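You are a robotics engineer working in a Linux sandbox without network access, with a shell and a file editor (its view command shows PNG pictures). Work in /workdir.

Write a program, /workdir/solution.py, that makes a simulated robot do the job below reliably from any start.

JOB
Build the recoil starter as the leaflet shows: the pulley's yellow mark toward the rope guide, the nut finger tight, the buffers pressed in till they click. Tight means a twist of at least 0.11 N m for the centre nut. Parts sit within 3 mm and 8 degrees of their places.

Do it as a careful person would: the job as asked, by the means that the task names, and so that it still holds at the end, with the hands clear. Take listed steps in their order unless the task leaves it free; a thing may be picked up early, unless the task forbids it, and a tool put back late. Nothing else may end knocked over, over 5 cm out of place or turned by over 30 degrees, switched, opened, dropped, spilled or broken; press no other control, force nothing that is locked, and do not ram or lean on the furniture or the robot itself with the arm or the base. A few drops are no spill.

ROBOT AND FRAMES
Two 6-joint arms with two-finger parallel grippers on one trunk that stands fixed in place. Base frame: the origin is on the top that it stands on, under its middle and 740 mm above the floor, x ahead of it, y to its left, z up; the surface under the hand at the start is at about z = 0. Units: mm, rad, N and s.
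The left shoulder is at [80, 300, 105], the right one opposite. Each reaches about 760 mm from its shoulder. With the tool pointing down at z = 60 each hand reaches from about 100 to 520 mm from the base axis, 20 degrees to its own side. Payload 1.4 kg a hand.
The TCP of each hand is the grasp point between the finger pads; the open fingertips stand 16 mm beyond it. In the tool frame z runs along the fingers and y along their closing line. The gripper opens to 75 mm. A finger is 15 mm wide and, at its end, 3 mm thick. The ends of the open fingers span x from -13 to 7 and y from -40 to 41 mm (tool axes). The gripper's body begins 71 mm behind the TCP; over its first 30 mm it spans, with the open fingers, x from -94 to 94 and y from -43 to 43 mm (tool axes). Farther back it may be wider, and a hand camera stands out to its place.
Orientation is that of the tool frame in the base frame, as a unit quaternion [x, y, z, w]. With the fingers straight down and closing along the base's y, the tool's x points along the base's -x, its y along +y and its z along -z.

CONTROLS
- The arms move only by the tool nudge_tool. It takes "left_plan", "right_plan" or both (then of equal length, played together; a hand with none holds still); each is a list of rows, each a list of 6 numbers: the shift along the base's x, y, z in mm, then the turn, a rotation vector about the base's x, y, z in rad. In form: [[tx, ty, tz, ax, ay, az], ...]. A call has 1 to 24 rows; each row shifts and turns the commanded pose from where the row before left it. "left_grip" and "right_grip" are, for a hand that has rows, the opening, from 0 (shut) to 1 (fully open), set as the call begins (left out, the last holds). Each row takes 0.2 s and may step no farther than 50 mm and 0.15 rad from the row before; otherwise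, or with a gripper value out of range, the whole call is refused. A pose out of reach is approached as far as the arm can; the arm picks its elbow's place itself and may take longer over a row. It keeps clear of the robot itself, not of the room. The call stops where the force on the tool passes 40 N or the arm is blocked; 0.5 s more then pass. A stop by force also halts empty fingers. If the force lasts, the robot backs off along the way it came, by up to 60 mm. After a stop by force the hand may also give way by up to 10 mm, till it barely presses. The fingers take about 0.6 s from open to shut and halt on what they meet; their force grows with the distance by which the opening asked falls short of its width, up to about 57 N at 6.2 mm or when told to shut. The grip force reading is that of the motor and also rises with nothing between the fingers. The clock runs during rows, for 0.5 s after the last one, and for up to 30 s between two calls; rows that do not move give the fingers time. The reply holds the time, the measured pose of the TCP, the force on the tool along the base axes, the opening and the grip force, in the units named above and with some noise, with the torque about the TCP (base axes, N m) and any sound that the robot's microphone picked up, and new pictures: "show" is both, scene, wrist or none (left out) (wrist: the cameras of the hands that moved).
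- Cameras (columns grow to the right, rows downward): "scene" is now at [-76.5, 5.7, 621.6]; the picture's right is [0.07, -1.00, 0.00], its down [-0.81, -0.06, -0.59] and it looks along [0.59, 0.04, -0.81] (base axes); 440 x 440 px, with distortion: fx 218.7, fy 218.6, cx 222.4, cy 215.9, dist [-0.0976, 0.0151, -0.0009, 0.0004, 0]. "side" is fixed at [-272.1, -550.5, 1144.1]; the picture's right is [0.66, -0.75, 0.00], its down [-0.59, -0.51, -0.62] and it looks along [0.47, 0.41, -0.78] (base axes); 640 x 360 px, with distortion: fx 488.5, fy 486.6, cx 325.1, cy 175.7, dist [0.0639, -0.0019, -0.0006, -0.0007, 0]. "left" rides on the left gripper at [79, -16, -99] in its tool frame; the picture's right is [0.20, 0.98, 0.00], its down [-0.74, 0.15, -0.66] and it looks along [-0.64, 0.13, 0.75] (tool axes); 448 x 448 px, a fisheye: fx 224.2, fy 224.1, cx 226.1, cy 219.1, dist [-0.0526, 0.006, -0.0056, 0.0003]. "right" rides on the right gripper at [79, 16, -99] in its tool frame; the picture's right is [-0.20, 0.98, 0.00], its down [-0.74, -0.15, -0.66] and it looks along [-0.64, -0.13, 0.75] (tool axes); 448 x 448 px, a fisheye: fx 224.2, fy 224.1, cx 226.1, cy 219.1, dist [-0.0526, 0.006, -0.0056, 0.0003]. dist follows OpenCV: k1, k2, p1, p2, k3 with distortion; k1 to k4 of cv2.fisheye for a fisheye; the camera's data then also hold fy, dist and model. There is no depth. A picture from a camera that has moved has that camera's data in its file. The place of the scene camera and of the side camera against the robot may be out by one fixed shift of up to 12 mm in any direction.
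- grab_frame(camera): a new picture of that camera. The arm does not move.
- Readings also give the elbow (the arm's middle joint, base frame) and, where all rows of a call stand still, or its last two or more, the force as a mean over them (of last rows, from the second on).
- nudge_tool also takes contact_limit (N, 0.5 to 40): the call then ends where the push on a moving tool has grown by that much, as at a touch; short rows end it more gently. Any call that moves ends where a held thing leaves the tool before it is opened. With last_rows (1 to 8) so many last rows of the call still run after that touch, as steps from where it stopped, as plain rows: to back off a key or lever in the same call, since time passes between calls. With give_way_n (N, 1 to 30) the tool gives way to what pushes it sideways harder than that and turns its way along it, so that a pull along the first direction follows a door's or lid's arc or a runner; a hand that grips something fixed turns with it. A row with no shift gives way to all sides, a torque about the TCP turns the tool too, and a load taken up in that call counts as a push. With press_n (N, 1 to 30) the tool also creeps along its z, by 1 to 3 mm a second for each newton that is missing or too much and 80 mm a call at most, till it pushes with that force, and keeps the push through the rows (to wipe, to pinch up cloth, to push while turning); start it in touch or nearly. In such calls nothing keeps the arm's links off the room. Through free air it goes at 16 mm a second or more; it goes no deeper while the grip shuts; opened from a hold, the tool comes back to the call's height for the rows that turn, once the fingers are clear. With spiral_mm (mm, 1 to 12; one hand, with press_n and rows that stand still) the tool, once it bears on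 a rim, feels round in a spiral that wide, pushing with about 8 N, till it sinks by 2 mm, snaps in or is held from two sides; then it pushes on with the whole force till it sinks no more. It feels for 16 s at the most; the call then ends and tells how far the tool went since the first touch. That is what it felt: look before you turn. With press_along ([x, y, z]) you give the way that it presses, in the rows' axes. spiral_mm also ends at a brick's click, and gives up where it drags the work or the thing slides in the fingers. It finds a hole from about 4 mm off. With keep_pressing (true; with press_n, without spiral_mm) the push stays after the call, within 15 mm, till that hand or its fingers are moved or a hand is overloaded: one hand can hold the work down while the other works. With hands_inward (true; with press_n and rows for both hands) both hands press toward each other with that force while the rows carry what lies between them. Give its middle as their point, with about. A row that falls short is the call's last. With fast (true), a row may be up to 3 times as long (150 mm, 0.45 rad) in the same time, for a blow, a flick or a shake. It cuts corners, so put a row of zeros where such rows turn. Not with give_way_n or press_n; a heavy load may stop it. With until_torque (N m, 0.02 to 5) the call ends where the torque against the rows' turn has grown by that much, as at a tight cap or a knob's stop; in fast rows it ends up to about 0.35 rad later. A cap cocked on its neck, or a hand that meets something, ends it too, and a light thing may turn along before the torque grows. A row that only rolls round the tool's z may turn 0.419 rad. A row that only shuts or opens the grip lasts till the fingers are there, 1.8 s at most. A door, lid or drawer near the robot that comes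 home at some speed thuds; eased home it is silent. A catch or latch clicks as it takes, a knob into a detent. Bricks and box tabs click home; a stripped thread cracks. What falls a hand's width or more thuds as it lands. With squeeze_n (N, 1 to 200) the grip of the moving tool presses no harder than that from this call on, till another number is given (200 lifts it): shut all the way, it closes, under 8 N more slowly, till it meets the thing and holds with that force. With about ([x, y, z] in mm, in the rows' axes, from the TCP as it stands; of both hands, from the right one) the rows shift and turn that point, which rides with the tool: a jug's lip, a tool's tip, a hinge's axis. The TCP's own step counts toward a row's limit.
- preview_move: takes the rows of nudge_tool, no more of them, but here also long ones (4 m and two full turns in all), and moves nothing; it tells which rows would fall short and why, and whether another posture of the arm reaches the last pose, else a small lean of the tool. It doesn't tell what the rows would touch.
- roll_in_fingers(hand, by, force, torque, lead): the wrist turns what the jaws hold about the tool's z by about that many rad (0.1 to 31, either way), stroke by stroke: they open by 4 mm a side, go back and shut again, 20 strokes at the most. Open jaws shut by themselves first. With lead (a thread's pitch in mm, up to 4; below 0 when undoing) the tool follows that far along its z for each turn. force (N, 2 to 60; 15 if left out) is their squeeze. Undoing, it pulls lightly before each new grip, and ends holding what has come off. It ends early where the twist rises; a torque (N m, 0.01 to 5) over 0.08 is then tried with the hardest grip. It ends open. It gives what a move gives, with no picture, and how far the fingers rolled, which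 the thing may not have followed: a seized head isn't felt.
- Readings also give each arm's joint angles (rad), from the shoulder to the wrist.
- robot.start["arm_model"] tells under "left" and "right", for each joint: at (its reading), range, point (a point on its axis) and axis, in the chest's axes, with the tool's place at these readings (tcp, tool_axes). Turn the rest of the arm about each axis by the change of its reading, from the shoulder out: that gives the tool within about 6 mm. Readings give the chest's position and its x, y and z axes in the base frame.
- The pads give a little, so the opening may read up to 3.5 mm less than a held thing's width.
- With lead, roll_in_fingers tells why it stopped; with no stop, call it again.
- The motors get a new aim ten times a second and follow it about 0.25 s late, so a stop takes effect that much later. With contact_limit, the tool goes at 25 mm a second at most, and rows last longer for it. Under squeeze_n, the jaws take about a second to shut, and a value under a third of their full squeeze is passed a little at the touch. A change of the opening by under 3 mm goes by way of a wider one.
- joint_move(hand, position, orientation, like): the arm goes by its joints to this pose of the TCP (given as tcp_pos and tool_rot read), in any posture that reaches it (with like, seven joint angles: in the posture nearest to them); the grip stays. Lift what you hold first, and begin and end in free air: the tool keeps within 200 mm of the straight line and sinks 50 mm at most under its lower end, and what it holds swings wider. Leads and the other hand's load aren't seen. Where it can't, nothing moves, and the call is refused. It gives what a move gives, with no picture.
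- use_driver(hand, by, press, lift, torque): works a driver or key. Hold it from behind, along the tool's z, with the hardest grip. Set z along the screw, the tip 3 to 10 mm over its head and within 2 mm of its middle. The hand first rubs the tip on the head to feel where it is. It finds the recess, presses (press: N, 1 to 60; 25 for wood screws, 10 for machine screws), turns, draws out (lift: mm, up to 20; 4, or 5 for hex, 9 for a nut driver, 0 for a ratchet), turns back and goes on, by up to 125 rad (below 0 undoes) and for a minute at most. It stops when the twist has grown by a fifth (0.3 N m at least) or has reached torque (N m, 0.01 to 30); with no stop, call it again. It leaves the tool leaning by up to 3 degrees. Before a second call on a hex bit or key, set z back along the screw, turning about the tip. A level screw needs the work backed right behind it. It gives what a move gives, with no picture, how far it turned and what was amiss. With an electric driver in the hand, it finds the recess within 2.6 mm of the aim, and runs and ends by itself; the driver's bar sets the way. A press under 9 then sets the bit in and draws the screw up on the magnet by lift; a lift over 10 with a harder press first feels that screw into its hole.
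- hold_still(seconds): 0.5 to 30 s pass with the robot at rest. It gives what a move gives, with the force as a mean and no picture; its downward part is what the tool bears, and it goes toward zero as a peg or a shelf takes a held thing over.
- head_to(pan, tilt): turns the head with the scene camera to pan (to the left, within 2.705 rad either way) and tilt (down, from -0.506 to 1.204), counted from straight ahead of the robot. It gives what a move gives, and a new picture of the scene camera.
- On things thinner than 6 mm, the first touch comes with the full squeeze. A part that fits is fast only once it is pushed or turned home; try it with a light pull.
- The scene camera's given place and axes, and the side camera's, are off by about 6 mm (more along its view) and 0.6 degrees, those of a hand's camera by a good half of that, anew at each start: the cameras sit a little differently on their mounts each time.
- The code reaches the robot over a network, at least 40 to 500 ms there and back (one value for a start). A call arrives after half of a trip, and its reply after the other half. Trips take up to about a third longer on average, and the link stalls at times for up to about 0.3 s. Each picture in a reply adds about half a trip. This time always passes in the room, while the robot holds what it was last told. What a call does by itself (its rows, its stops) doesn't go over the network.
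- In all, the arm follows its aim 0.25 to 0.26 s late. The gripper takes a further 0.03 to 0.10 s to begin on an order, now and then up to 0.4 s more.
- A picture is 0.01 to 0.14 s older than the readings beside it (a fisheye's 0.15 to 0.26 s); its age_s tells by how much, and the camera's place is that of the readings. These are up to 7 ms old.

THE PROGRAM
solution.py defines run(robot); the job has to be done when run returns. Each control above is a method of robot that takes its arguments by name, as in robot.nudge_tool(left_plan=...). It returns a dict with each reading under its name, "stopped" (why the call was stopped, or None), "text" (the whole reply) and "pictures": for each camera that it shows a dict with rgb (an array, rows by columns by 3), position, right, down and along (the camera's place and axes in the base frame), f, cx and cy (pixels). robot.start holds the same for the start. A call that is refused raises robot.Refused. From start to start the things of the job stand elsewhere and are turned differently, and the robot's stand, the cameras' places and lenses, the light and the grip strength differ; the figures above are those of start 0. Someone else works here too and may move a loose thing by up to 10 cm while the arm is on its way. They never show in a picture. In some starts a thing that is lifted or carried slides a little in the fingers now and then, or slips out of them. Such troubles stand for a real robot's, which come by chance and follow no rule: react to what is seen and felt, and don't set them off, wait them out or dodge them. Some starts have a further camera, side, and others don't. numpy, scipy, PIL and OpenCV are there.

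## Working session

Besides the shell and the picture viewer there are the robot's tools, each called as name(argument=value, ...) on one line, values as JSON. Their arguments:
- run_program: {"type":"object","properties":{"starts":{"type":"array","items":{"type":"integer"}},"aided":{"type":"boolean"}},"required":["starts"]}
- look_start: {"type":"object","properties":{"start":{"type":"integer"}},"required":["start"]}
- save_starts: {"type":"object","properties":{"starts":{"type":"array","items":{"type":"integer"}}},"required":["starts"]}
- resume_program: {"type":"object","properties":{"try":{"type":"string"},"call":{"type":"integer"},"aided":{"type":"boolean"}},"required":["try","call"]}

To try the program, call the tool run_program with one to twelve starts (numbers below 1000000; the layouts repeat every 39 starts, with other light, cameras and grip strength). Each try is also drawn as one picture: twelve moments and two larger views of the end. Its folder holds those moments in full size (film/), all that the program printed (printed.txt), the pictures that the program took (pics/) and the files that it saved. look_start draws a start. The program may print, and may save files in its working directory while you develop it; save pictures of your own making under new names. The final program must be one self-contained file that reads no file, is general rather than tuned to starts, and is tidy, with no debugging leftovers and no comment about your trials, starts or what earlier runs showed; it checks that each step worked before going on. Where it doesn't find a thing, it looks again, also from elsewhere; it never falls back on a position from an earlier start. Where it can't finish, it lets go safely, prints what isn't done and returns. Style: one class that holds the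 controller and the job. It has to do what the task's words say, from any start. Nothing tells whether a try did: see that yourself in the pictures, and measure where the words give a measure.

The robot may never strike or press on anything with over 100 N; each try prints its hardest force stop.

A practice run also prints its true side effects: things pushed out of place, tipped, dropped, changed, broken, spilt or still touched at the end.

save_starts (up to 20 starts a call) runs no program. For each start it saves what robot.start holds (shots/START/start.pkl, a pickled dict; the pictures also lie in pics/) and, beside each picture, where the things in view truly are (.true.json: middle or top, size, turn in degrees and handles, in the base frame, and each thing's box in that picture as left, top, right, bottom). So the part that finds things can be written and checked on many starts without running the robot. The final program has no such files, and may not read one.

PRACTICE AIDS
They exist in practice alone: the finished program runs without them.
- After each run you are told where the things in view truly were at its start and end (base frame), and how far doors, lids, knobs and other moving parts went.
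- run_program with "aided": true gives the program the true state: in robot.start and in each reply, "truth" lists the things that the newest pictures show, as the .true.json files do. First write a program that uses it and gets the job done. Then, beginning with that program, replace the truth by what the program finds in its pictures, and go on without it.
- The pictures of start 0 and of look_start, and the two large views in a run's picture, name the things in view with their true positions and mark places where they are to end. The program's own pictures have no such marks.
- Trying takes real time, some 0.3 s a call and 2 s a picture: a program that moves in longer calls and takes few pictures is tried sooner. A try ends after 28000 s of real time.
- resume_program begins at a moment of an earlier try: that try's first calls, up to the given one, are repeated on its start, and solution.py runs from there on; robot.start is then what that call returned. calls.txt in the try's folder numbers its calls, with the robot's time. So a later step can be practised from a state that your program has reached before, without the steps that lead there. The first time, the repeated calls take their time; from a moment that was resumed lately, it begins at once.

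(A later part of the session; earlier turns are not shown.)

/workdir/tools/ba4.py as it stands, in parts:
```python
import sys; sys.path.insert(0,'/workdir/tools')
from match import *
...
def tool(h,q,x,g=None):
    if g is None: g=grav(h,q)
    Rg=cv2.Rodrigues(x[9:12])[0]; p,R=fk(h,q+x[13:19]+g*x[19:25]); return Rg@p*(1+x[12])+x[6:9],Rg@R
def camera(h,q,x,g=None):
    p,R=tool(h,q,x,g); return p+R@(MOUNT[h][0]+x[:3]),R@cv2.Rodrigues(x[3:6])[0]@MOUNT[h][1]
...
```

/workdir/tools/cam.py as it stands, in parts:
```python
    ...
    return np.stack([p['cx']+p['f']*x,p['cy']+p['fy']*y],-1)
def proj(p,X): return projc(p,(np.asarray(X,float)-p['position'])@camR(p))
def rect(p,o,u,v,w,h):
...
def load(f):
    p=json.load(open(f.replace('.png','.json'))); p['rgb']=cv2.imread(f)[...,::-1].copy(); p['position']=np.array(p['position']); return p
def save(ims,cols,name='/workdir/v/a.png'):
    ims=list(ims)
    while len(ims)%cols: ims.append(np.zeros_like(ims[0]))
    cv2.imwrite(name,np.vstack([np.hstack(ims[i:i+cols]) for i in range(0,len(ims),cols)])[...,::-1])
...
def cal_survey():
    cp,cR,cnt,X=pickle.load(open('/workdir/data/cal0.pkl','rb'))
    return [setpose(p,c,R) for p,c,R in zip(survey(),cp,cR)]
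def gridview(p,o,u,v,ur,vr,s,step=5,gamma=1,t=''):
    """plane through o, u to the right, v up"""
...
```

View /workdir/v/a.png

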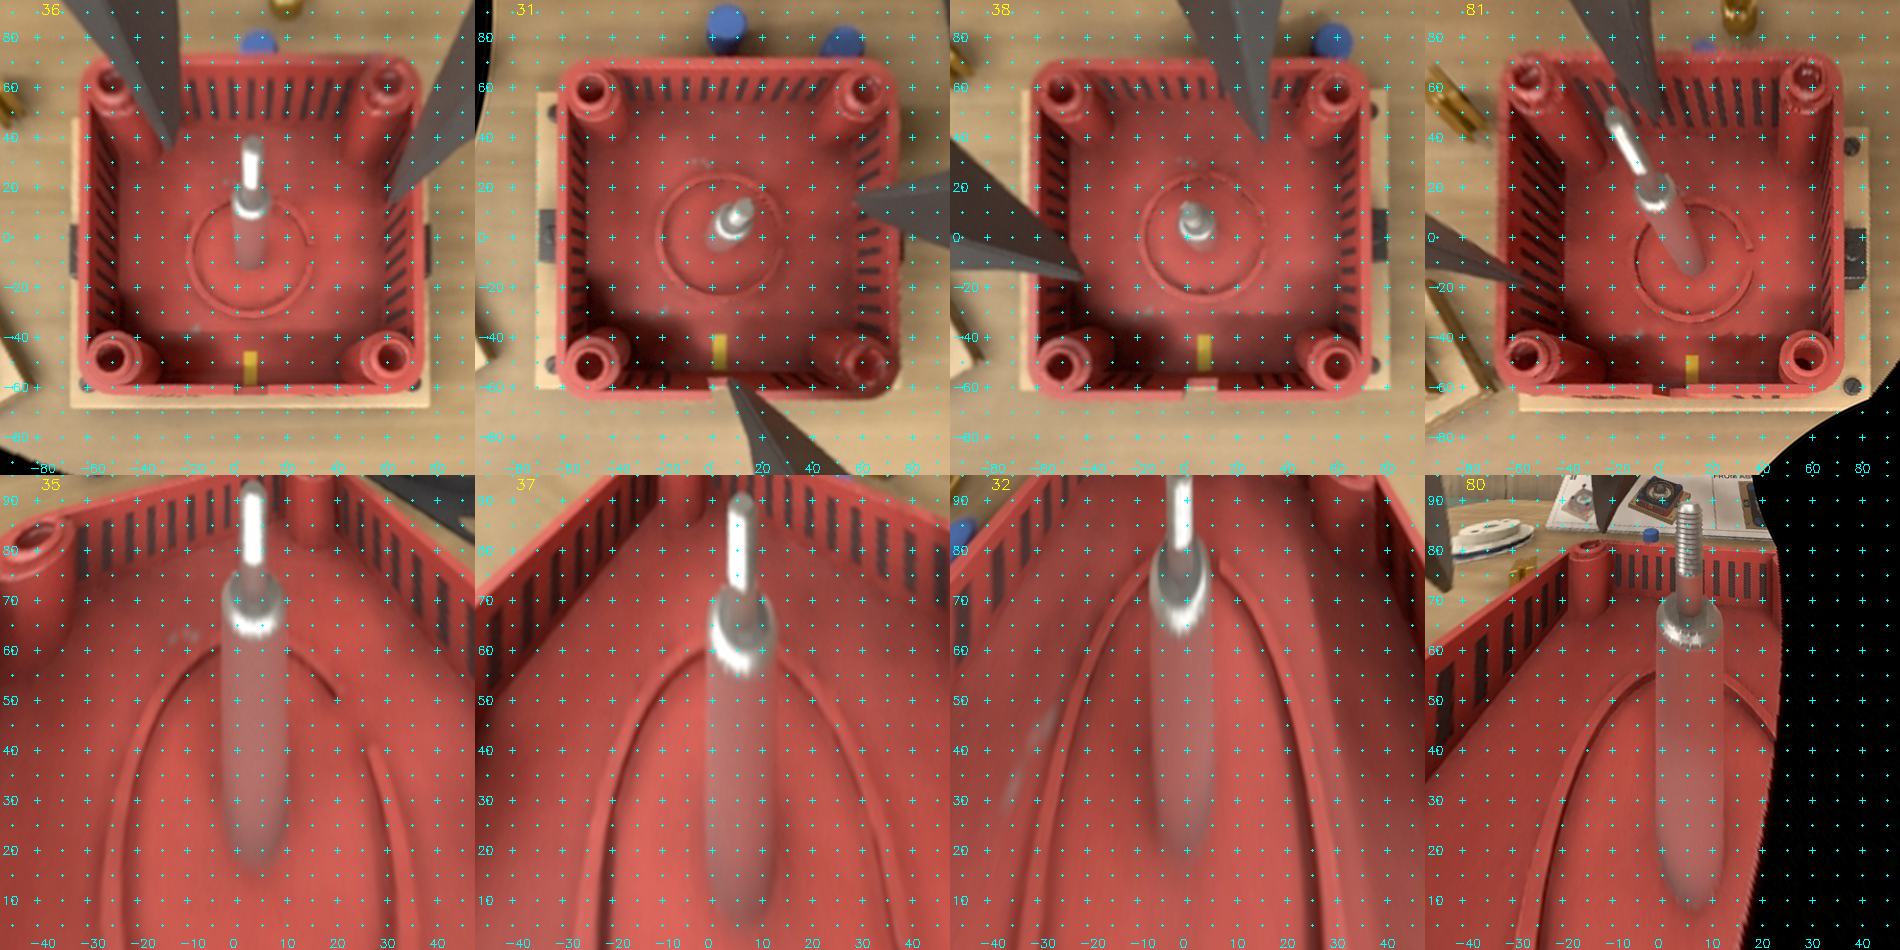

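```bash
cd /workdir; mkdir -p src; cat > src/a_geometry.py <<'E'
"""Builds the recoil starter as its leaflet shows.

Lengths are in mm. A pose is a 4 x 4 matrix. The "read" frame is what the motors report; the
"world" is the frame that the cameras establish, with the bench top at z = 0.
"""
import itertools
from types import SimpleNamespace

import cv2
import numpy as np
from scipy import ndimage
from scipy.optimize import least_squares
from scipy.spatial.transform import Rotation

cv2.setNumThreads(1)

# ---------------------------------------------------------------- poses

DEG = np.pi / 180
X, Y, Z = np.eye(3)


def unit(v):
    return v / (np.linalg.norm(v, axis=-1, keepdims=True) + 1e-12)


def shift(x=0.0, y=0.0, z=0.0):
    pose = np.eye(4)
    pose[:3, 3] = x, y, z
    return pose


def turn(rotvec):
    pose = np.eye(4)
    pose[:3, :3] = cv2.Rodrigues(np.asarray(rotvec, float))[0]
    return pose


def inverse(pose):
    out = np.eye(4)
    out[:3, :3] = pose[:3, :3].T
    out[:3, 3] = -pose[:3, 3] @ pose[:3, :3]
    return out


def carry(pose, points):
    return np.asarray(points, float) @ pose[:3, :3].T + pose[:3, 3]


def stepped(pose, step):
    """The pose shifted by step[:3] and turned about its own origin by step[3:]."""
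    out = turn(step[3:]) @ pose
    out[:3, 3] = pose[:3, 3] + step[:3]
    return out


def step_between(a, b):
    m = b[:3, :3] @ a[:3, :3].T
    v = np.array([m[2, 1] - m[1, 2], m[0, 2] - m[2, 0], m[1, 0] - m[0, 1]]) / 2
    cosine = (np.trace(m) - 1) / 2
    if cosine < -0.9:
        v = Rotation.from_matrix(m).as_rotvec()
    else:
        v = unit(v) * np.arctan2(np.linalg.norm(v), cosine)
    return np.r_[b[:3, 3] - a[:3, 3], v]


def heading(v):
    return np.arctan2(v[1], v[0])


def wrapped(angle, period=2 * np.pi):
    return (angle + period / 2) % period - period / 2


def tilt_of(pose):
    return np.arccos(np.clip(pose[2, 2], -1, 1))


# ---------------------------------------------------------------- the arms

HANDS = ("left", "right")
SIDE = {"left": 1, "right": -1}
OTHER = {"left": "right", "right": "left"}
DOWN = np.diag([-1.0, 1, -1, 1])
UPPER_ARM, FOREARM, ELBOW_BEND, WRIST = 264.03, 252.25, 0.2401, 74.0
WRIST_TO_TCP = np.array([44.0, 0, 166.3])
JOINT_RANGE = np.array([[-2.58, 2.58], [-1.536, 2.059], [0.45, 3.054], [-1.536, 1.536],
                        [0.035, 3.107], [-2.059, 2.059]])
MOUNT = {"left": shift(79, -16.4, -99.3) @ turn([-0.59983, -0.48817, 1.30321]),
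         "right": shift(79, 16.4, -99.3) @ turn([-0.51469, -0.63268, 1.68905])}
FULL_GAP = 75.0
TIP = 16.0


def arm_base(hand):
    return np.array([60.0, 300.0 * SIDE[hand], 105.0])


def forward(hand, q):
    s, fore = SIDE[hand], q[1] + q[2] - ELBOW_BEND
    wrist = shift(20 + UPPER_ARM * np.sin(q[1]) + FOREARM * np.sin(fore), 0,
                  UPPER_ARM * np.cos(q[1]) + FOREARM * np.cos(fore))
    return (shift(*arm_base(hand)) @ turn(-s * q[0] * Z) @ wrist
            @ turn((q[1] + q[2] + q[3] - np.pi) * Y) @ shift(z=-WRIST)
            @ turn(s * (q[4] - np.pi / 2) * X) @ turn(s * q[5] * Z) @ DOWN @ shift(*WRIST_TO_TCP))


def backward(hand, pose):
    """Joint angles for a tool pose, and their least distance from a limit (negative: no reach)."""
    s = SIDE[hand]
    w = pose[:3, 3] - pose[:3, :3] @ WRIST_TO_TCP - arm_base(hand)
    yaw = heading(w)
    m = turn(-yaw * Z) @ pose @ DOWN
    pitch = np.arctan2(m[0, 2], m[2, 2])
    out, up = np.hypot(w[0], w[1]) - 20 + WRIST * np.sin(pitch), w[2] + WRIST * np.cos(pitch)
    cosine = (out ** 2 + up ** 2 - UPPER_ARM ** 2 - FOREARM ** 2) / (2 * UPPER_ARM * FOREARM)
    bend = np.arccos(np.clip(cosine, -1, 1))
    lift = np.arctan2(out, up) - np.arctan2(FOREARM * np.sin(bend), UPPER_ARM + FOREARM * np.cos(bend))
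    q = np.array([-s * yaw, lift, bend + ELBOW_BEND, pitch + np.pi - lift - bend - ELBOW_BEND,
                  np.pi / 2 - s * np.arcsin(np.clip(m[1, 2], -1, 1)), s * np.arctan2(m[1, 0], m[1, 1])])
    return q, min((q - JOINT_RANGE[:, 0]).min(), (JOINT_RANGE[:, 1] - q).min())


def true_tool(hand, q, error):
    """Where the tool really is, given joint offsets, sag, and shifts of the base and the tool."""
    pitch, lean = q[1] + q[2] + q[3] - np.pi, q[4] - np.pi / 2
    hang = -np.sin(pitch) * np.cos(lean)
    fore = np.sin(q[1] + q[2] - ELBOW_BEND) + 0.4 * hang
    sag = error[6:10] * [np.sin(q[1]) + 0.7 * fore - 1, fore - 1, hang, -np.sin(lean) * np.cos(pitch)]
    base = shift(*arm_base(hand))
    return (shift(*error[10:13]) @ base @ turn([error[13], error[14], 0]) @ inverse(base)
            @ forward(hand, q + error[:6] + np.r_[0, sag, 0]) @ shift(*error[15:18]))


E
cat > src/b_solids.py <<'E'
# ---------------------------------------------------------------- solids

def circle(radius, x=0.0, y=0.0):
    a = np.linspace(0, 2 * np.pi, 48, endpoint=False)
    return np.c_[x + radius * np.cos(a), y + radius * np.sin(a)]


def oblong(x0, x1, y0, y1):
    return np.array([[x0, y0], [x1, y0], [x1, y1], [x0, y1]], float)


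def rounded_square(half, radius):
    corners = []
    for k, (sx, sy) in enumerate(CORNERS):
        a = np.linspace(k, k + 1, 9) * np.pi / 2
        corners.append(np.c_[sx * (half - radius) + radius * np.cos(a), sy * (half - radius) + radius * np.sin(a)])
    return np.vstack(corners)


CORNERS = ((1, 1), (-1, 1), (-1, -1), (1, -1))


def shell(outline, *levels, hole=False):
    """An outline drawn up through levels; a level is z, or (z, how far the outline has grown)."""
    levels = [level if isinstance(level, tuple) else (level, 0.0) for level in levels]
    along = unit(np.roll(outline, -1, 0) - outline)
    normal = np.c_[along[:, 1], -along[:, 0]]
    mitre = unit(normal + np.roll(normal, 1, 0))
    mitre /= (mitre * normal).sum(1, keepdims=True)
    rings = np.array([np.c_[outline + mitre * grown, np.full(len(outline), z)] for z, grown in levels])
    return SimpleNamespace(rings=rings, hole=hole)


def sampled(starts, ends, first, second, spacing):
    """Points along a chain of segments, each with its tangent and the normals of its two faces."""
    lengths = np.linalg.norm(ends - starts, axis=1)
    total = np.r_[0, np.cumsum(lengths)]
    count = max(1, round(total[-1] / spacing))
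    at = (np.arange(count) + 0.5) * total[-1] / count
    k = np.searchsorted(total, at) - 1
    tangent = unit(ends - starts)[k]
    return np.stack([starts[k] + tangent * (at - total[k])[:, None], tangent, first[k], second[k]], 1)


def solid(shells, paint=(), spacing=1.5, cell=0.5):
    """A body of shells: its edges (point, tangent, two face normals) and its voxels.

    paint holds closed outlines of marks on its faces, each with the normal of that face.
    """
    corners = np.vstack([s.rings.reshape(-1, 3) for s in shells if not s.hole])
    low = corners.min(0) - 1.5 * cell
    voxels = np.zeros(np.ceil((corners.max(0) - low) / cell + 3).astype(int)[::-1], np.uint8)
    edges = []
    for s in shells:
        rings, sign = s.rings, -1 if s.hole else 1
        for a, b in zip(rings, rings[1:]):
            for k, layer in enumerate(voxels):
                z = low[2] + k * cell
                if a[0, 2] <= z < b[0, 2]:
                    ring = a + (b - a) * (z - a[0, 2]) / (b[0, 2] - a[0, 2])
                    cv2.fillPoly(layer, [np.int32((ring - low)[:, :2] / cell * 16)], int(not s.hole), shift=4)
        ahead = np.roll(rings, -1, 1)
        cap = np.tile(Z, (1, rings.shape[1], 1))
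        faces = np.vstack([-cap, sign * unit(np.cross((ahead - rings)[:-1], np.diff(rings, axis=0))), cap])
        for k, ring in enumerate(rings):
            edges.append(sampled(ring, ahead[k], faces[k], faces[k + 1], spacing))
            if k and ring[0, 2] - rings[k - 1, 0, 2] > 0.6 * spacing:
                edges += [sampled(rings[k - 1, [j]], ring[[j]], faces[k, [j - 1]], faces[k, [j]], spacing)
                          for j in range(len(ring))]
    body = SimpleNamespace(low=low, cell=cell, voxels=voxels > 0, corners=corners,
                           middle=(corners.min(0) + corners.max(0)) / 2)
    body.radius = np.linalg.norm(corners - body.middle, axis=1).max()
    edges = np.vstack(edges)
    point, first, second = edges[:, 0], edges[:, 2], edges[:, 3]
    out, across = unit(first + second), unit(first - second)
    convex = (inside(body, point - 1.6 * cell * out) & ~inside(body, point + cell * (2 * out + 4 * across))
              & ~inside(body, point + cell * (2 * out - 4 * across)))
    marks = [sampled(ring, np.roll(ring, -1, 0), *[np.tile(normal, (len(ring), 1))] * 2, spacing)
             for ring, normal in paint]
    body.edges = np.vstack([edges[convex]] + marks)
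    body.painted = np.arange(len(body.edges)) >= convex.sum()
    return body


def inside(body, points):
    index = ((points - body.low) / body.cell + 0.5).astype(np.int32)
    nz, ny, nx = body.voxels.shape
    return body.voxels[index[..., 2].clip(0, nz - 1), index[..., 1].clip(0, ny - 1), index[..., 0].clip(0, nx - 1)]


def hidden(body, points, eye, skip=0.0):
    """Which of the points the body hides from the eye (all in the body's frame)."""
    ray = unit(eye - points)
    to_middle = body.middle - points
    nearest = (to_middle * ray).sum(1)
    half = np.sqrt(np.maximum(body.radius ** 2 - (to_middle ** 2).sum(1) + nearest ** 2, 0))
    near = np.maximum(nearest - half, skip)
    far = np.minimum(nearest + half, np.linalg.norm(eye - points, axis=1))
    test = far > near
    at = near[test, None] + (far - near)[test, None] * np.linspace(0, 1, 48) ** 1.4
    out = np.zeros(len(points), bool)
    out[test] = inside(body, points[test, None] + ray[test, None] * at[..., None]).any(1)
    return out


def flat(outline, z):
    return np.c_[outline, np.full(len(outline), z)], Z


E
cat > src/d_vision.py <<'E'
# ---------------------------------------------------------------- seeing

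CONTRAST = np.float32([[1 / 3, 1 / 3, 1 / 3], [0.9, -0.9, 0], [0.45, 0.45, -0.9]])


def project(view, points):
    """Pixels of points given in the camera's frame."""
    x, y, z = np.moveaxis(points, -1, 0)
    k = view.dist
    if view.fisheye:
        r = np.hypot(x, y) + 1e-9
        angle = np.arctan2(r, z)
        a2 = np.minimum(angle ** 2, 2.0)
        scale = angle * (1 + a2 * (k[0] + a2 * (k[1] + a2 * (k[2] + a2 * k[3])))) / r
    else:
        z = np.maximum(z, 1e-3)
        r2 = np.minimum((x * x + y * y) / z ** 2, 3.0)
        scale = (1 + r2 * (k[0] + r2 * k[1])) / z
    return np.stack([x * scale, y * scale], -1) * view.focal + view.centre


def pixels(view, points):
    return project(view, carry(inverse(view.pose), points))


def sight(view, uv):
    """Directions in the world of pixels of a hand's camera."""
    xy = (np.asarray(uv, float) - view.centre) / view.focal
    bent = angle = np.linalg.norm(xy, axis=-1, keepdims=True)
    for _ in range(8):
        angle = bent / np.polyval(np.r_[view.dist[::-1], 1], angle ** 2)
    return np.concatenate([unit(xy) * np.sin(angle), np.cos(angle)], -1) @ view.pose[:3, :3].T


def in_frame(view, uv, margin=5):
    size = np.array(view.rgb.shape[1::-1])
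    ok = ((uv > margin) & (uv < size - 1 - margin)).all(-1)
    return ok & (np.linalg.norm(uv - view.centre, axis=-1) < 0.53 * size[0] - margin) if view.fisheye else ok


def lookup(image, uv):
    uv = np.float32(uv)
    out = cv2.remap(image, uv if uv.ndim == 3 else uv[None], None, cv2.INTER_LINEAR, borderMode=cv2.BORDER_REPLICATE)
    return out if uv.ndim == 3 else out[0]


def make_view(picture):
    pose = shift(*picture["position"])
    pose[:3, :3] = Rotation.from_matrix(np.array([picture[k] for k in ("right", "down", "along")]).T).as_matrix()
    return SimpleNamespace(rgb=np.ascontiguousarray(picture["rgb"], np.uint8), pose=pose, blockers=[],
                           focal=np.array([picture["f"], picture.get("fy", picture["f"])]),
                           centre=np.array([picture["cx"], picture["cy"]]),
                           dist=np.array(picture.get("dist", np.zeros(5)), float),
                           fisheye=picture.get("model") == "fisheye")


def outline(view, body, pose, others=()):
    """Indices of the body's edge points that the view should show."""
    eye = view.pose[:3, 3]
    own_eye = carry(inverse(pose), eye)
    point, _, first, second = np.moveaxis(body.edges, 1, 0)
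    ray = unit(own_eye - point)
    a, b = (ray * first).sum(1), (ray * second).sum(1)
    index = np.flatnonzero(np.where(body.painted, a > 0.3, a * b < 0))
    index = index[in_frame(view, pixels(view, carry(pose, point[index])))]
    lifted = point[index] + unit(first + second)[index] * 1.8 * body.cell
    index = index[~hidden(body, lifted, own_eye, body.cell)]
    for other, where in itertools.chain(view.blockers, others):
        to_other = inverse(where)
        index = index[~hidden(other, carry(to_other @ pose, point[index]), carry(to_other, eye))]
    return index


def drawn(view, edges, pose):
    """For edge points: pixel, outward normal in the picture, and pixels along it per mm in the world."""
    world = carry(pose, edges[:, 0])
    uv = pixels(view, world + np.vstack([np.zeros(3), 0.1 * np.eye(3)])[:, None])
    slope = (uv[1:] - uv[0]) * 10
    tangent = np.einsum("knj,nk->nj", slope, edges[:, 1] @ pose[:3, :3].T)
    normal = unit(tangent[:, ::-1] * [1, -1])
    gain = np.einsum("knj,nj->nk", slope, normal)
    sign = np.where((gain * ((edges[:, 2] + edges[:, 3]) @ pose[:3, :3].T)).sum(1) < 0, -1, 1)[:, None]
    return uv[0], normal * sign, gain * sign


def edge_offsets(view, uv, normal, reach):
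    """How far along each normal the picture's likeliest edge lies, and how clear it is (0 to 1)."""
    at = np.arange(-np.ceil(2 * reach) - 3, np.ceil(2 * reach) + 3.1) / 2
    colour = lookup(view.rgb, uv[:, None] + normal[:, None] * at[:, None]).astype(np.float32)
    for side in (-0.8, 0.8):
        colour += lookup(view.rgb, (uv + normal[:, ::-1] * [side, -side])[:, None] + normal[:, None] * at[:, None])
    colour = colour @ CONTRAST.T
    change = np.linalg.norm(colour[:, 3:] - colour[:, :-3], axis=2)
    before, here, after = change[:, :-2], change[:, 1:-1], change[:, 2:]
    at = at[2:-3] + 0.25
    strength = here / (colour[:, 2:-3, 0] + 90)
    clear = strength ** 2 / (strength ** 2 + 0.07 ** 2)
    merit = ((here >= before) & (here > after)) * clear * strength ** 0.4 * np.exp(-1.2 * (at / reach) ** 2)
    best = np.arange(len(uv)), merit.argmax(1)
    bend = np.minimum(before[best] - 2 * here[best] + after[best], -1e-6)
    offset = at[best[1]] + 0.5 * np.clip((before[best] - after[best]) / (2 * bend), -0.5, 0.5)
    return offset, clear[best] * (merit[best] > 0)


def spread(*sigma):
    """An information matrix from six standard deviations (three in mm, three in degrees)."""
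    return np.diag(1 / (np.array(sigma, float) * [1, 1, 1, DEG, DEG, DEG]) ** 2)


def fit(body, pose, views, prior, reach=(6, 4, 3, 2, 1.5), others=(), anchor=None):
    """Moves the body till its edges lie on those of the pictures.

    Gives its pose, the information on it, and the share of its visible edge that was found.
    """
    anchor = pose if anchor is None else anchor
    looseness = spread(0.4, 0.4, 0.4, 0.15, 0.15, 0.15)
    for limit in reach:
        information, pull, found, count = np.zeros((6, 6)), np.zeros(6), 0.0, 0
        for view in views:
            edges = body.edges[outline(view, body, pose, others)]
            if len(edges) < 4:
                continue
            uv, normal, gain = drawn(view, edges, pose)
            offset, clear = edge_offsets(view, uv, normal, limit)
            rows = np.c_[gain, np.cross(edges[:, 0] @ pose[:3, :3].T, gain)]
            left = offset
            for _ in range(3):
                weight = clear / (1 + (left / (0.35 * limit)) ** 2) ** 2 / (0.5 + 0.1 * limit) ** 2
                h, g = rows.T @ (rows * weight[:, None]), rows.T @ (offset * weight)
                left = offset - rows @ np.linalg.solve(h + prior, g + prior @ step_between(pose, anchor))
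            share = looseness @ np.linalg.inv(h + looseness) if len(views) > 1 else np.eye(6)
            information, pull = information + share @ h, pull + share @ g
            found, count = found + (clear * np.exp(-(left / 0.9) ** 2)).sum(), count + len(edges)
        pose = stepped(pose, np.linalg.solve(information + prior, pull + prior @ step_between(pose, anchor)))
    return SimpleNamespace(pose=pose, information=information, score=found / (count + 4), count=count)


E
cat > src/c_parts.py <<'E'
# ---------------------------------------------------------------- the kit

PLATE_TOP, FLOOR, RIM, SHAFT_TOP, STUD_TOP, SOCKET, NOTCH = 12.0, 16.0, 50.0, 65.0, 89.0, 53.0, 38.0


def housing_solid():
    shells = [shell(oblong(-78, 78, -92, 92), 0, PLATE_TOP),
              shell(rounded_square(66, 14), PLATE_TOP, RIM),
              shell(rounded_square(62, 10), FLOOR, RIM, hole=True),
              shell(oblong(-67, -60, -7, 7), NOTCH, RIM, hole=True),
              shell(circle(29), FLOOR, FLOOR + 3), shell(circle(27), FLOOR, FLOOR + 3, hole=True),
              shell(oblong(-5, 5, -31, -24), FLOOR, FLOOR + 3, hole=True),
              shell(circle(7), FLOOR, SHAFT_TOP - 2, (SHAFT_TOP, -2.0)),
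              shell(circle(3), SHAFT_TOP, STUD_TOP - 1, (STUD_TOP, -1.0))]
    for sx, sy in CORNERS:
        x, y = sx * SOCKET, sy * SOCKET
        shells += [shell(circle(10, x, y), FLOOR, RIM), shell(circle(7, x, y), RIM, RIM + 3),
                   shell(circle(5, x, y), RIM - 12, RIM + 3, hole=True)]
    return solid(shells, [flat(oblong(-60, -44, -2.5, 2.5), FLOOR)], 2.5, 0.8)


HOUSING = housing_solid()
E
cat > tools/dev.py <<'E'
import sys,glob,pickle,os
sys.path.insert(0,'/workdir/tools')
for f in sorted(glob.glob('/workdir/src/[a-y]_*.py')): exec(compile(open(f).read(),f,'exec'))
np.set_printoptions(precision=2,suppress=True,linewidth=200)
import cam
from cam import save,lab
def overlay(view,body,pose,half=None,n=300,others=(),extra=()):
    c=pixels(view,carry(pose,body.middle))
    if half is None: half=max(12,1.15*np.abs(pixels(view,carry(pose,body.corners))-c).max())
    s=n/(2*half); M=np.array([[s,0,n/2-s*c[0]],[0,s,n/2-s*c[1]]])
    im=cv2.warpAffine(view.rgb,M,(n,n),flags=cv2.INTER_CUBIC)
    im=np.ascontiguousarray((255*(im/255.)**0.75).astype(np.uint8))
    for b,p in [(body,pose)]+list(extra):
        e=b.edges[outline(view,b,p,others)]
        for u in pixels(view,carry(p,e[:,0])): cv2.circle(im,tuple(np.int32((u*s+M[:,2])*16)),10,(0,255,255),-1,cv2.LINE_AA,4)
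    return im
def ringfit(body,poses,views,key=None,reach=2):
    G={}
    for v,pose in zip(views,poses):
        i=outline(v,body,pose); e=body.edges[i]
        if len(e)<4: continue
        uv,nm,g=drawn(v,e,pose); off,cl=edge_offsets(v,uv,nm,reach); g=g@pose[:3,:3]
        for ee,gg,o,c,pt in zip(e,g,off,cl,body.painted[i]):
            out=unit((ee[2]+ee[3])*[1,1,0]) if not pt else np.cross(ee[1],ee[2])
            k=(key(ee[0]) if key else round(float(np.hypot(*ee[0,:2])),0),'side' if abs(ee[1,2])>0.3 else str(round(ee[0,2],1)),'paint' if pt else '')
            G.setdefault(k,[]).append((gg@out,gg[2],o,c))
    for k in sorted(G):
        a=np.array(G[k]); w=a[:,3].copy()
        if len(a)<8: continue
        for it in range(8):
            H=a[:,:2].T@(a[:,:2]*w[:,None])+np.eye(2)*0.5; x=np.linalg.solve(H,a[:,:2].T@(a[:,2]*w)); r=a[:,2]-a[:,:2]@x; w=a[:,3]/(1+(r/0.6)**2)
        print('  ',k,len(a),'out,z',x,'clear %.2f med %.2f'%(a[:,3].mean(),np.median(abs(r))))
E
cat > /tmp/t.py <<'E'
from dev import *
import time
P=cam.cal_survey(); V=[make_view(p) for p in P]
I=list(range(30,40))+[76,77,78,79,81,82,83,84,85,42,43,44,88,89]
t=time.time(); f=fit(HOUSING,shift(340,40,0),[V[i] for i in I],spread(9,9,9,5,5,5)); print(time.time()-t,step_between(np.eye(4),f.pose),f.score,f.count,len(HOUSING.edges))
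def key(p):
    r=np.hypot(*(abs(p[:2])-SOCKET))
    if r<10.6 and min(abs(r-k) for k in (10,7,5,4.5,5.5,6.5,6,7.5,10.5))<0.1: return 'sock%.1f'%(round(r*2)/2)
    if np.hypot(*p[:2])<31: return 'c%d'%round(np.hypot(*p[:2]))
    m=abs(p[:2]).max(); 
    return 'sq%d%s'%(round(m),'xy'[abs(p[:2]).argmax()]) if abs(m-round(m))<0.01 else 'corner'
ringfit(HOUSING,[f.pose]*len(I),[V[i] for i in I],key,3)
save([overlay(V[i],HOUSING,f.pose,hf,620) for i,hf in ((36,135),(78,105),(44,110))],3)
E
PYTHONPATH=tools python3 /tmp/t.py
```

```text
Traceback (most recent call last):
  File "/tmp/t.py", line 1, in <module>
    from dev import *
  File "/workdir/tools/dev.py", line 3, in <module>
    for f in sorted(glob.glob('/workdir/src/[a-y]_*.py')): exec(compile(open(f).read(),f,'exec'))
                                                           ~~~~^^^^^^^^^^^^^^^^^^^^^^^^^^^^^^^^^^
  File "/workdir/src/a_geometry.py", line 9, in <module>
    import cv2
ModuleNotFoundError: No module named 'cv2'
```

View /workdir/v/a.png

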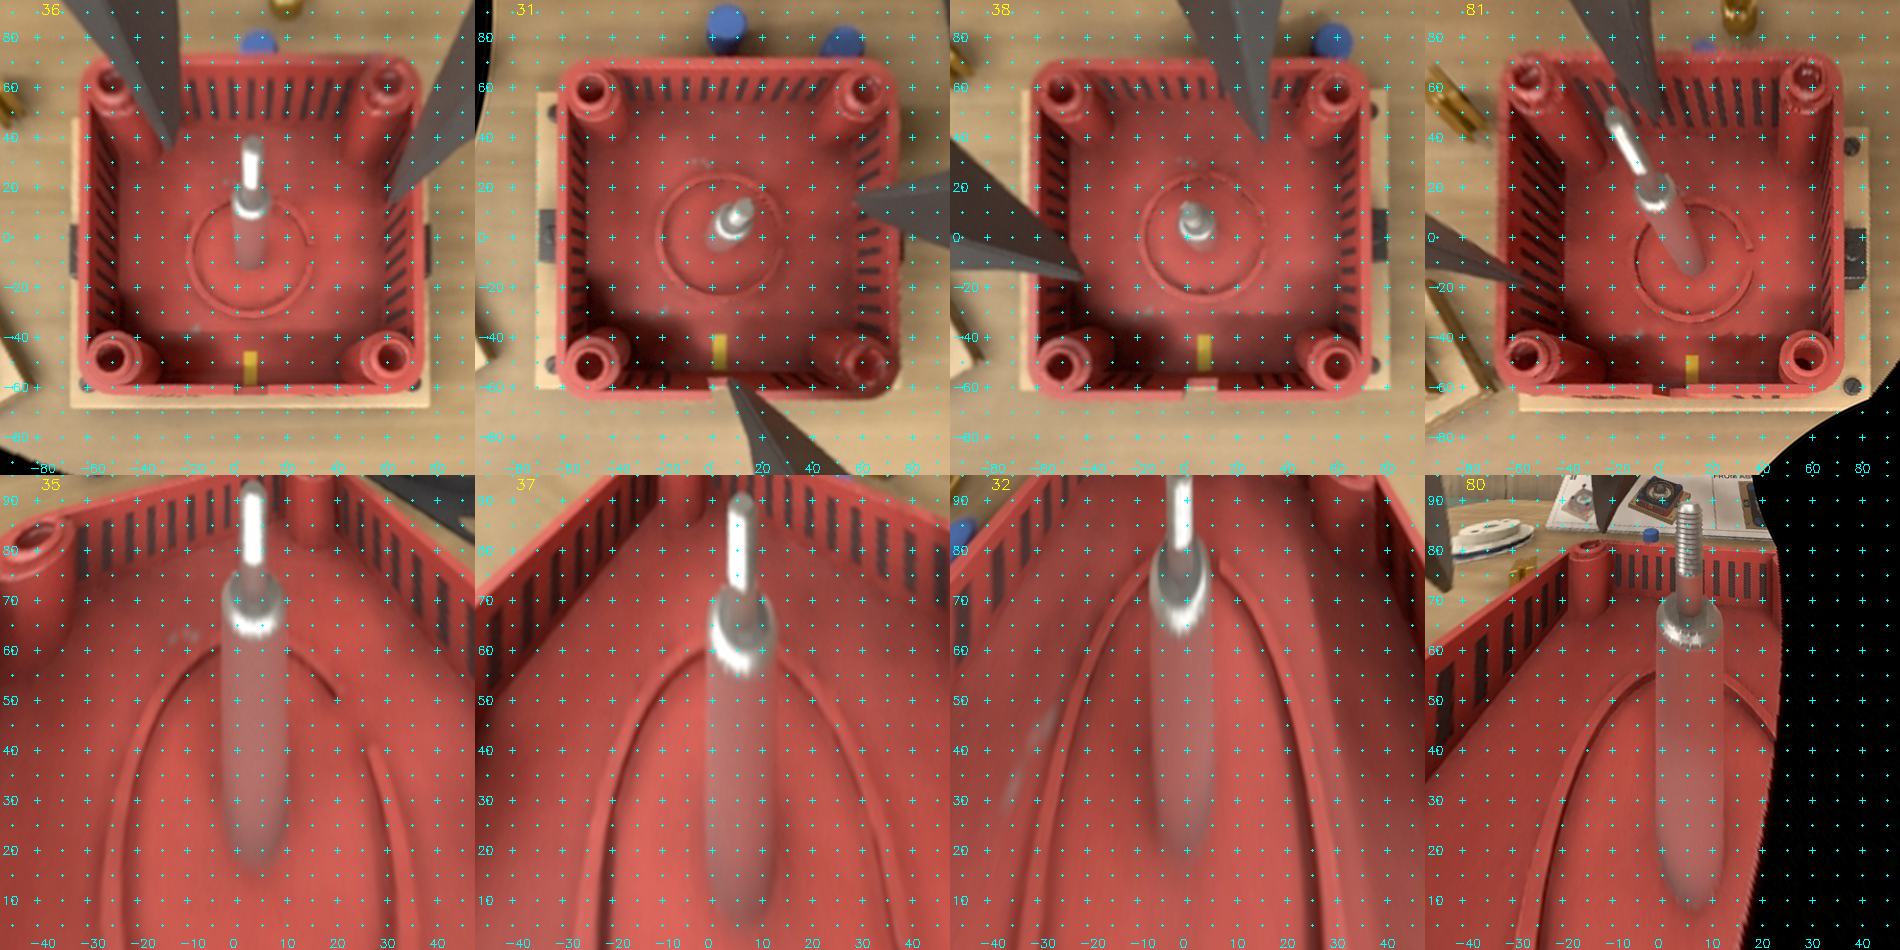

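```bash
cd /workdir; cat > py <<'E'
#!/bin/bash
cd /workdir; OMP_NUM_THREADS=1 OPENBLAS_NUM_THREADS=1 PYTHONPATH=$PYTHONPATH:/workdir/tools exec python3 "$@"
E
chmod +x py; ./py /tmp/t.py
```

```text
0.5056216716766357 [340.41  39.98   0.63   0.     0.02   0.  ] 0.4327785637680964 14720 5797
   ('c2', '89.0', '') 17 out,z [ 0.43 -1.07] clear 0.90 med 0.30
   ('c27', '19.0', '') 467 out,z [ 0.55 -0.34] clear 0.88 med 0.91
   ('c27', 'side', '') 36 out,z [ 0.21 -0.  ] clear 0.78 med 0.32
   ('c28', '19.0', '') 21 out,z [0.49 0.71] clear 0.61 med 1.04
   ('c29', '19.0', '') 877 out,z [-1.81  3.54] clear 0.86 med 0.33
   ('c29', 'side', '') 32 out,z [0.61 0.  ] clear 0.76 med 0.43
   ('c3', '88.0', '') 75 out,z [-0.27 -0.58] clear 0.81 med 0.38
   ('c3', 'side', '') 414 out,z [-0.25  0.  ] clear 0.81 med 0.49
   ('c6', 'side', '') 8 out,z [0.48 0.48] clear 0.85 med 0.39
   ('c7', '63.0', '') 139 out,z [-0.23  1.22] clear 0.87 med 0.35
   ('c7', 'side', '') 868 out,z [-0.06 -0.  ] clear 0.76 med 0.33
   ('corner', '0.0', '') 60 out,z [-0.32 -0.42] clear 0.30 med 0.55
   ('corner', '12.0', '') 280 out,z [-0.79 -1.44] clear 0.36 med 1.51
   ('corner', '16.0', 'paint') 214 out,z [0.56 4.69] clear 0.95 med 0.16
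   ('corner', '50.0', '') 659 out,z [-0.04  0.  ] clear 0.86 med 0.21
   ('corner', 'side', '') 255 out,z [-0.16 -0.  ] clear 0.89 med 0.27
   ('sock10.0', '50.0', '') 756 out,z [ 1.09 -0.04] clear 0.80 med 1.40
   ('sock10.0', 'side', '') 1019 out,z [1.42 0.  ] clear 0.85 med 0.53
   ('sock5.0', '53.0', '') 532 out,z [-0.3  -0.76] clear 0.93 med 0.66
   ('sock5.0', 'side', '') 438 out,z [0.14 0.  ] clear 0.92 med 0.92
   ('sock7.0', '50.0', '') 15 out,z [0.3 0.3] clear 0.88 med 0.65
   ('sock7.0', '53.0', '') 808 out,z [-0.65 -0.76] clear 0.82 med 1.07
   ('sock7.0', 'side', '') 136 out,z [-0.4  0. ] clear 0.83 med 0.91
   ('sq44x', '16.0', 'paint') 60 out,z [-1.12  3.67] clear 0.76 med 0.27
   ('sq60x', '16.0', 'paint') 30 out,z [ 1.25 -0.62] clear 0.78 med 1.47
   ('sq62x', '50.0', '') 259 out,z [-0.21 -0.01] clear 0.82 med 0.16
   ('sq62y', '50.0', '') 246 out,z [-0.02  0.25] clear 0.93 med 0.13
   ('sq64y', '50.0', '') 39 out,z [-0.08  0.24] clear 0.90 med 0.22
   ('sq66x', '50.0', '') 1402 out,z [ 0.06 -0.03] clear 0.88 med 0.20
   ('sq66x', 'side', '') 60 out,z [-0.03  0.  ] clear 0.93 med 0.15
   ('sq66y', '50.0', '') 1525 out,z [-0.11  0.19] clear 0.82 med 0.20
   ('sq66y', 'side', '') 45 out,z [-0.23  0.  ] clear 0.94 med 0.18
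   ('sq78x', '0.0', '') 313 out,z [-0.71 -0.7 ] clear 0.39 med 0.83
   ('sq78x', '12.0', '') 915 out,z [-0.09  1.5 ] clear 0.43 med 1.00
   ('sq92y', '0.0', '') 186 out,z [-0.63  0.19] clear 0.48 med 0.73
   ('sq92y', '12.0', '') 1443 out,z [-2.97  0.7 ] clear 0.62 med 0.86
   ('sq92y', 'side', '') 70 out,z [-1.22  0.  ] clear 0.22 med 1.24
```

```bash
cd /workdir; cat > /tmp/t2.py <<'E'
from dev import *
P=cam.cal_survey(); o=np.array([340.41,39.98,0.63])
def med(I,org,u,v,ur,vr,s,st=5):
    return np.median([cam.gridview(P[i],o+org,u,v,ur,vr,s,st,0.8) for i in I],0).astype(np.uint8)
def facing(n,c,k):
    sc=[]
    for i,p in enumerate(P[:101]):
        d=p['position']-(o+c); uv=cam.proj(p,o+c); L=np.linalg.norm(d)
        sc.append(d@n/L/L*(np.hypot(*(uv-224))<190)*(uv[1]<175)*(d[2]/L>0.45))
    return np.argsort(sc)[::-1][:k]
a=med(facing(-X,[62,0,35],5),[62,0,0],-Y,Z,(-70,70),(15,60),6.5)
b=med(facing(Y,[0,-62,35],5),[0,-62,0],X,Z,(-70,70),(15,60),6.5)
c=med(facing(-X,[-66,0,35],3),[-66,0,0],-Y,Z,(-70,70),(10,55),6.5)
d=med(facing(-Y,[0,-66,35],3),[0,-66,0],X,Z,(-70,70),(10,55),6.5)
e=med([30,31,33,34,38,39],[0,0,20],-Y,X,(-35,35),(-35,35),6.5)
f=med([33,34,36,38,39],[-53,53,52],-Y,X,(-17.5,17.5),(-17.5,17.5),13)
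g=med(range(14,100),[0,0,13],-Y,X,(-113.75,113.75),(-113.75,113.75),2,10)
d0=o+[-53,53,0]-P[80]['position']; u=unit(np.cross(d0,Z))
h=med([80],[-53,53,0],u,Z,(-17.5,17.5),(35,70),13)
cv2.imwrite('v/a.png',np.vstack([np.hstack([a,b]),np.hstack([c,d]),np.hstack([e,f,g,h])])[...,::-1])
E
./py /tmp/t2.py
```

```text
(no output)
```

View /workdir/v/a.png

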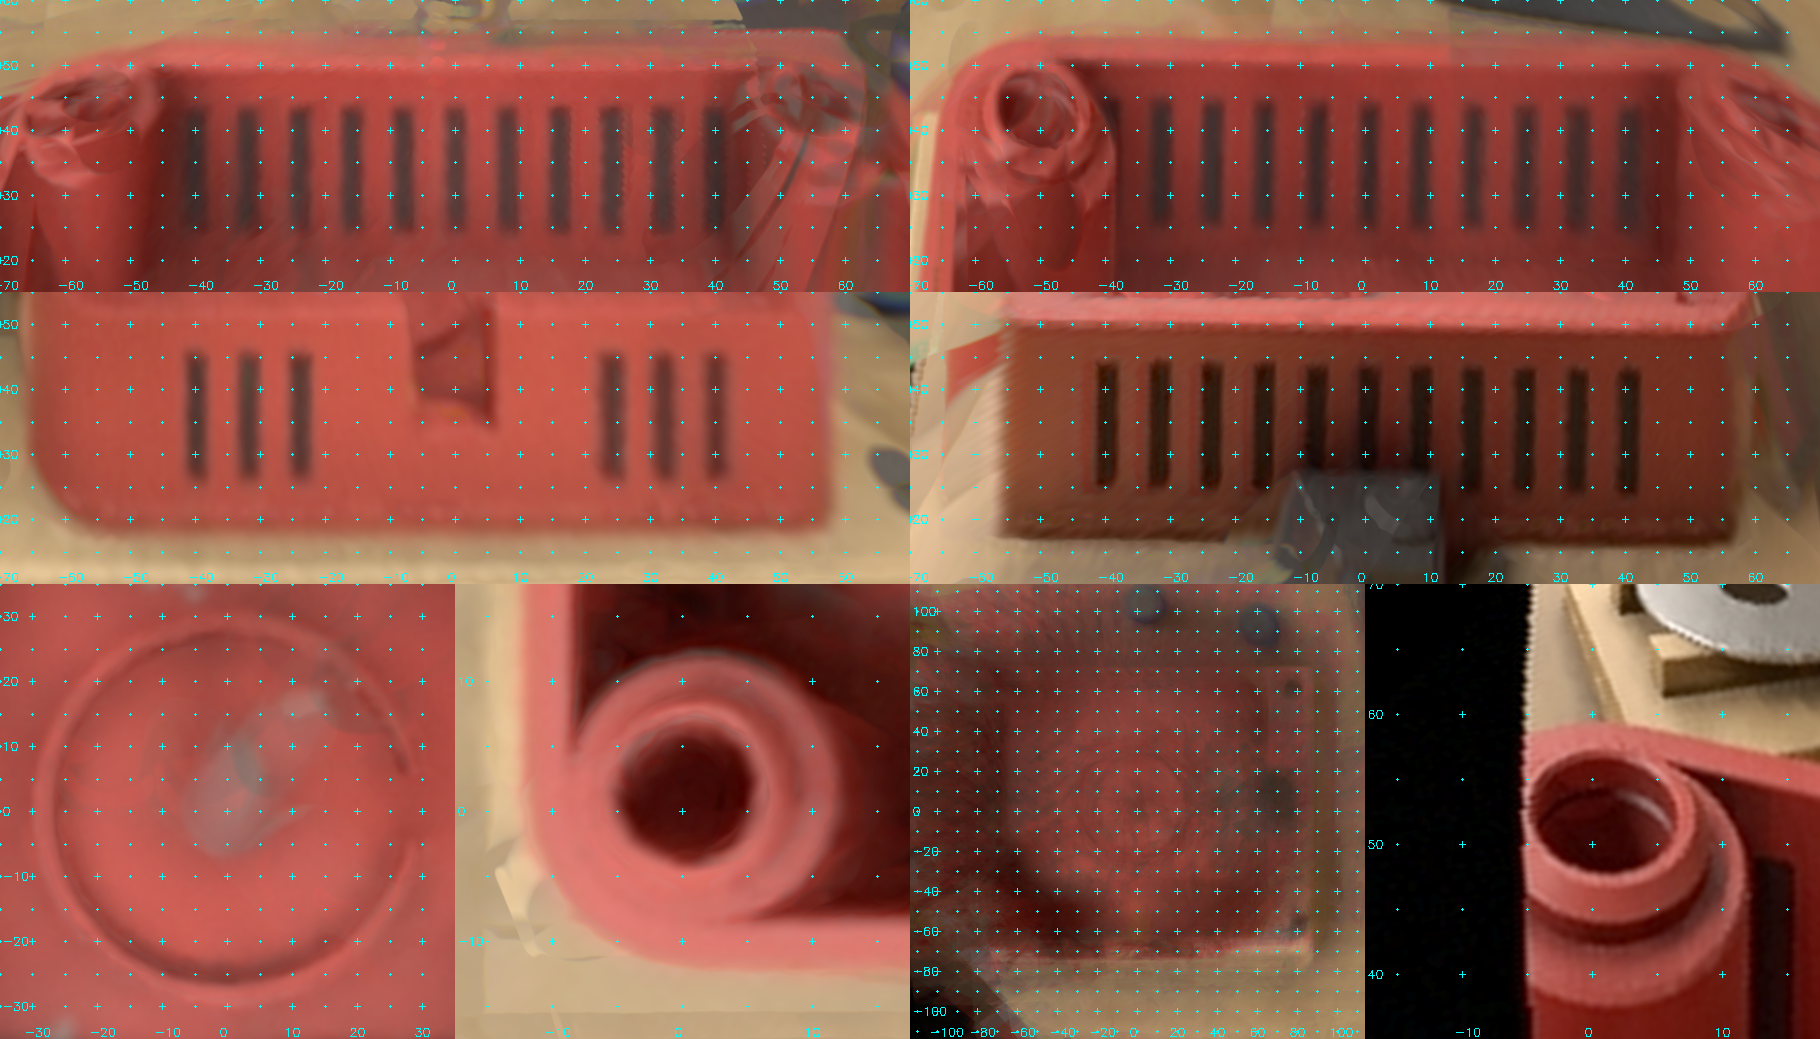

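```bash
cd /workdir; cat > tools/meas.py <<'E'
from dev import *
P=cam.cal_survey(); cnt=pickle.load(open('data/cal0.pkl','rb'))[2]
def best(c,n,k,pw=2):
    sc=[]
    for i,p in enumerate(P[:101]):
        d=p['position']-c; uv=cam.proj(p,c); L=np.linalg.norm(d)
        f=abs(d@n/L) if n is not None else np.hypot(*d[:2])/L
        sc.append(f**pw/L*(np.hypot(*(uv-224))<200)*(uv[1]<175 or (175<uv[0]<275 and uv[1]<280))*(cnt[i]>45))
    return np.argsort(sc)[::-1][:k]
def top(c,yaw,hf,k=3,st=5,n=450):
    c=np.array(c,float); R=turn(yaw*DEG*Z)
    return np.median([cam.gridview(P[i],c,R[:3,0],R[:3,1],(-hf,hf),(-hf,hf),n/2/hf+1e-9,st,0.7) for i in best(c,Z,k,8)],0).astype(np.uint8)
def side(c,hf,j=0,st=5,n=450,pw=4):
    c=np.array(c,float); i=best(c,None,j+1,pw)[j]; d=c-P[i]['position']; u=unit(np.cross(d,Z))
    return cam.gridview(P[i],c*[1,1,0],u,Z,(-hf,hf),(c[2]-hf,c[2]+hf),n/2/hf+1e-9,st,0.7,'%d el%.0f'%(i,np.degrees(np.arcsin(-unit(d)[2]))))
E
./py - <<'E'
from meas import *
save([top([491,278,26],-179,50),side([491,278,13],50),top([176,130,11],-106,36),side([290,344,6],30),
      top([439,-154,3],-81,75),side([439,-154,8],75),top([432,173,18],-143,15,1,2),side([432,173,9],15,0,2),
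      top([208,5,4],-99,18,1,2),top([173,-7,4],96,18,1,2),side([443,36,11],15,0,2,pw=8),top([359,-116,9],-29,18,1,2)],4)
E
```

```text
(no output)
```

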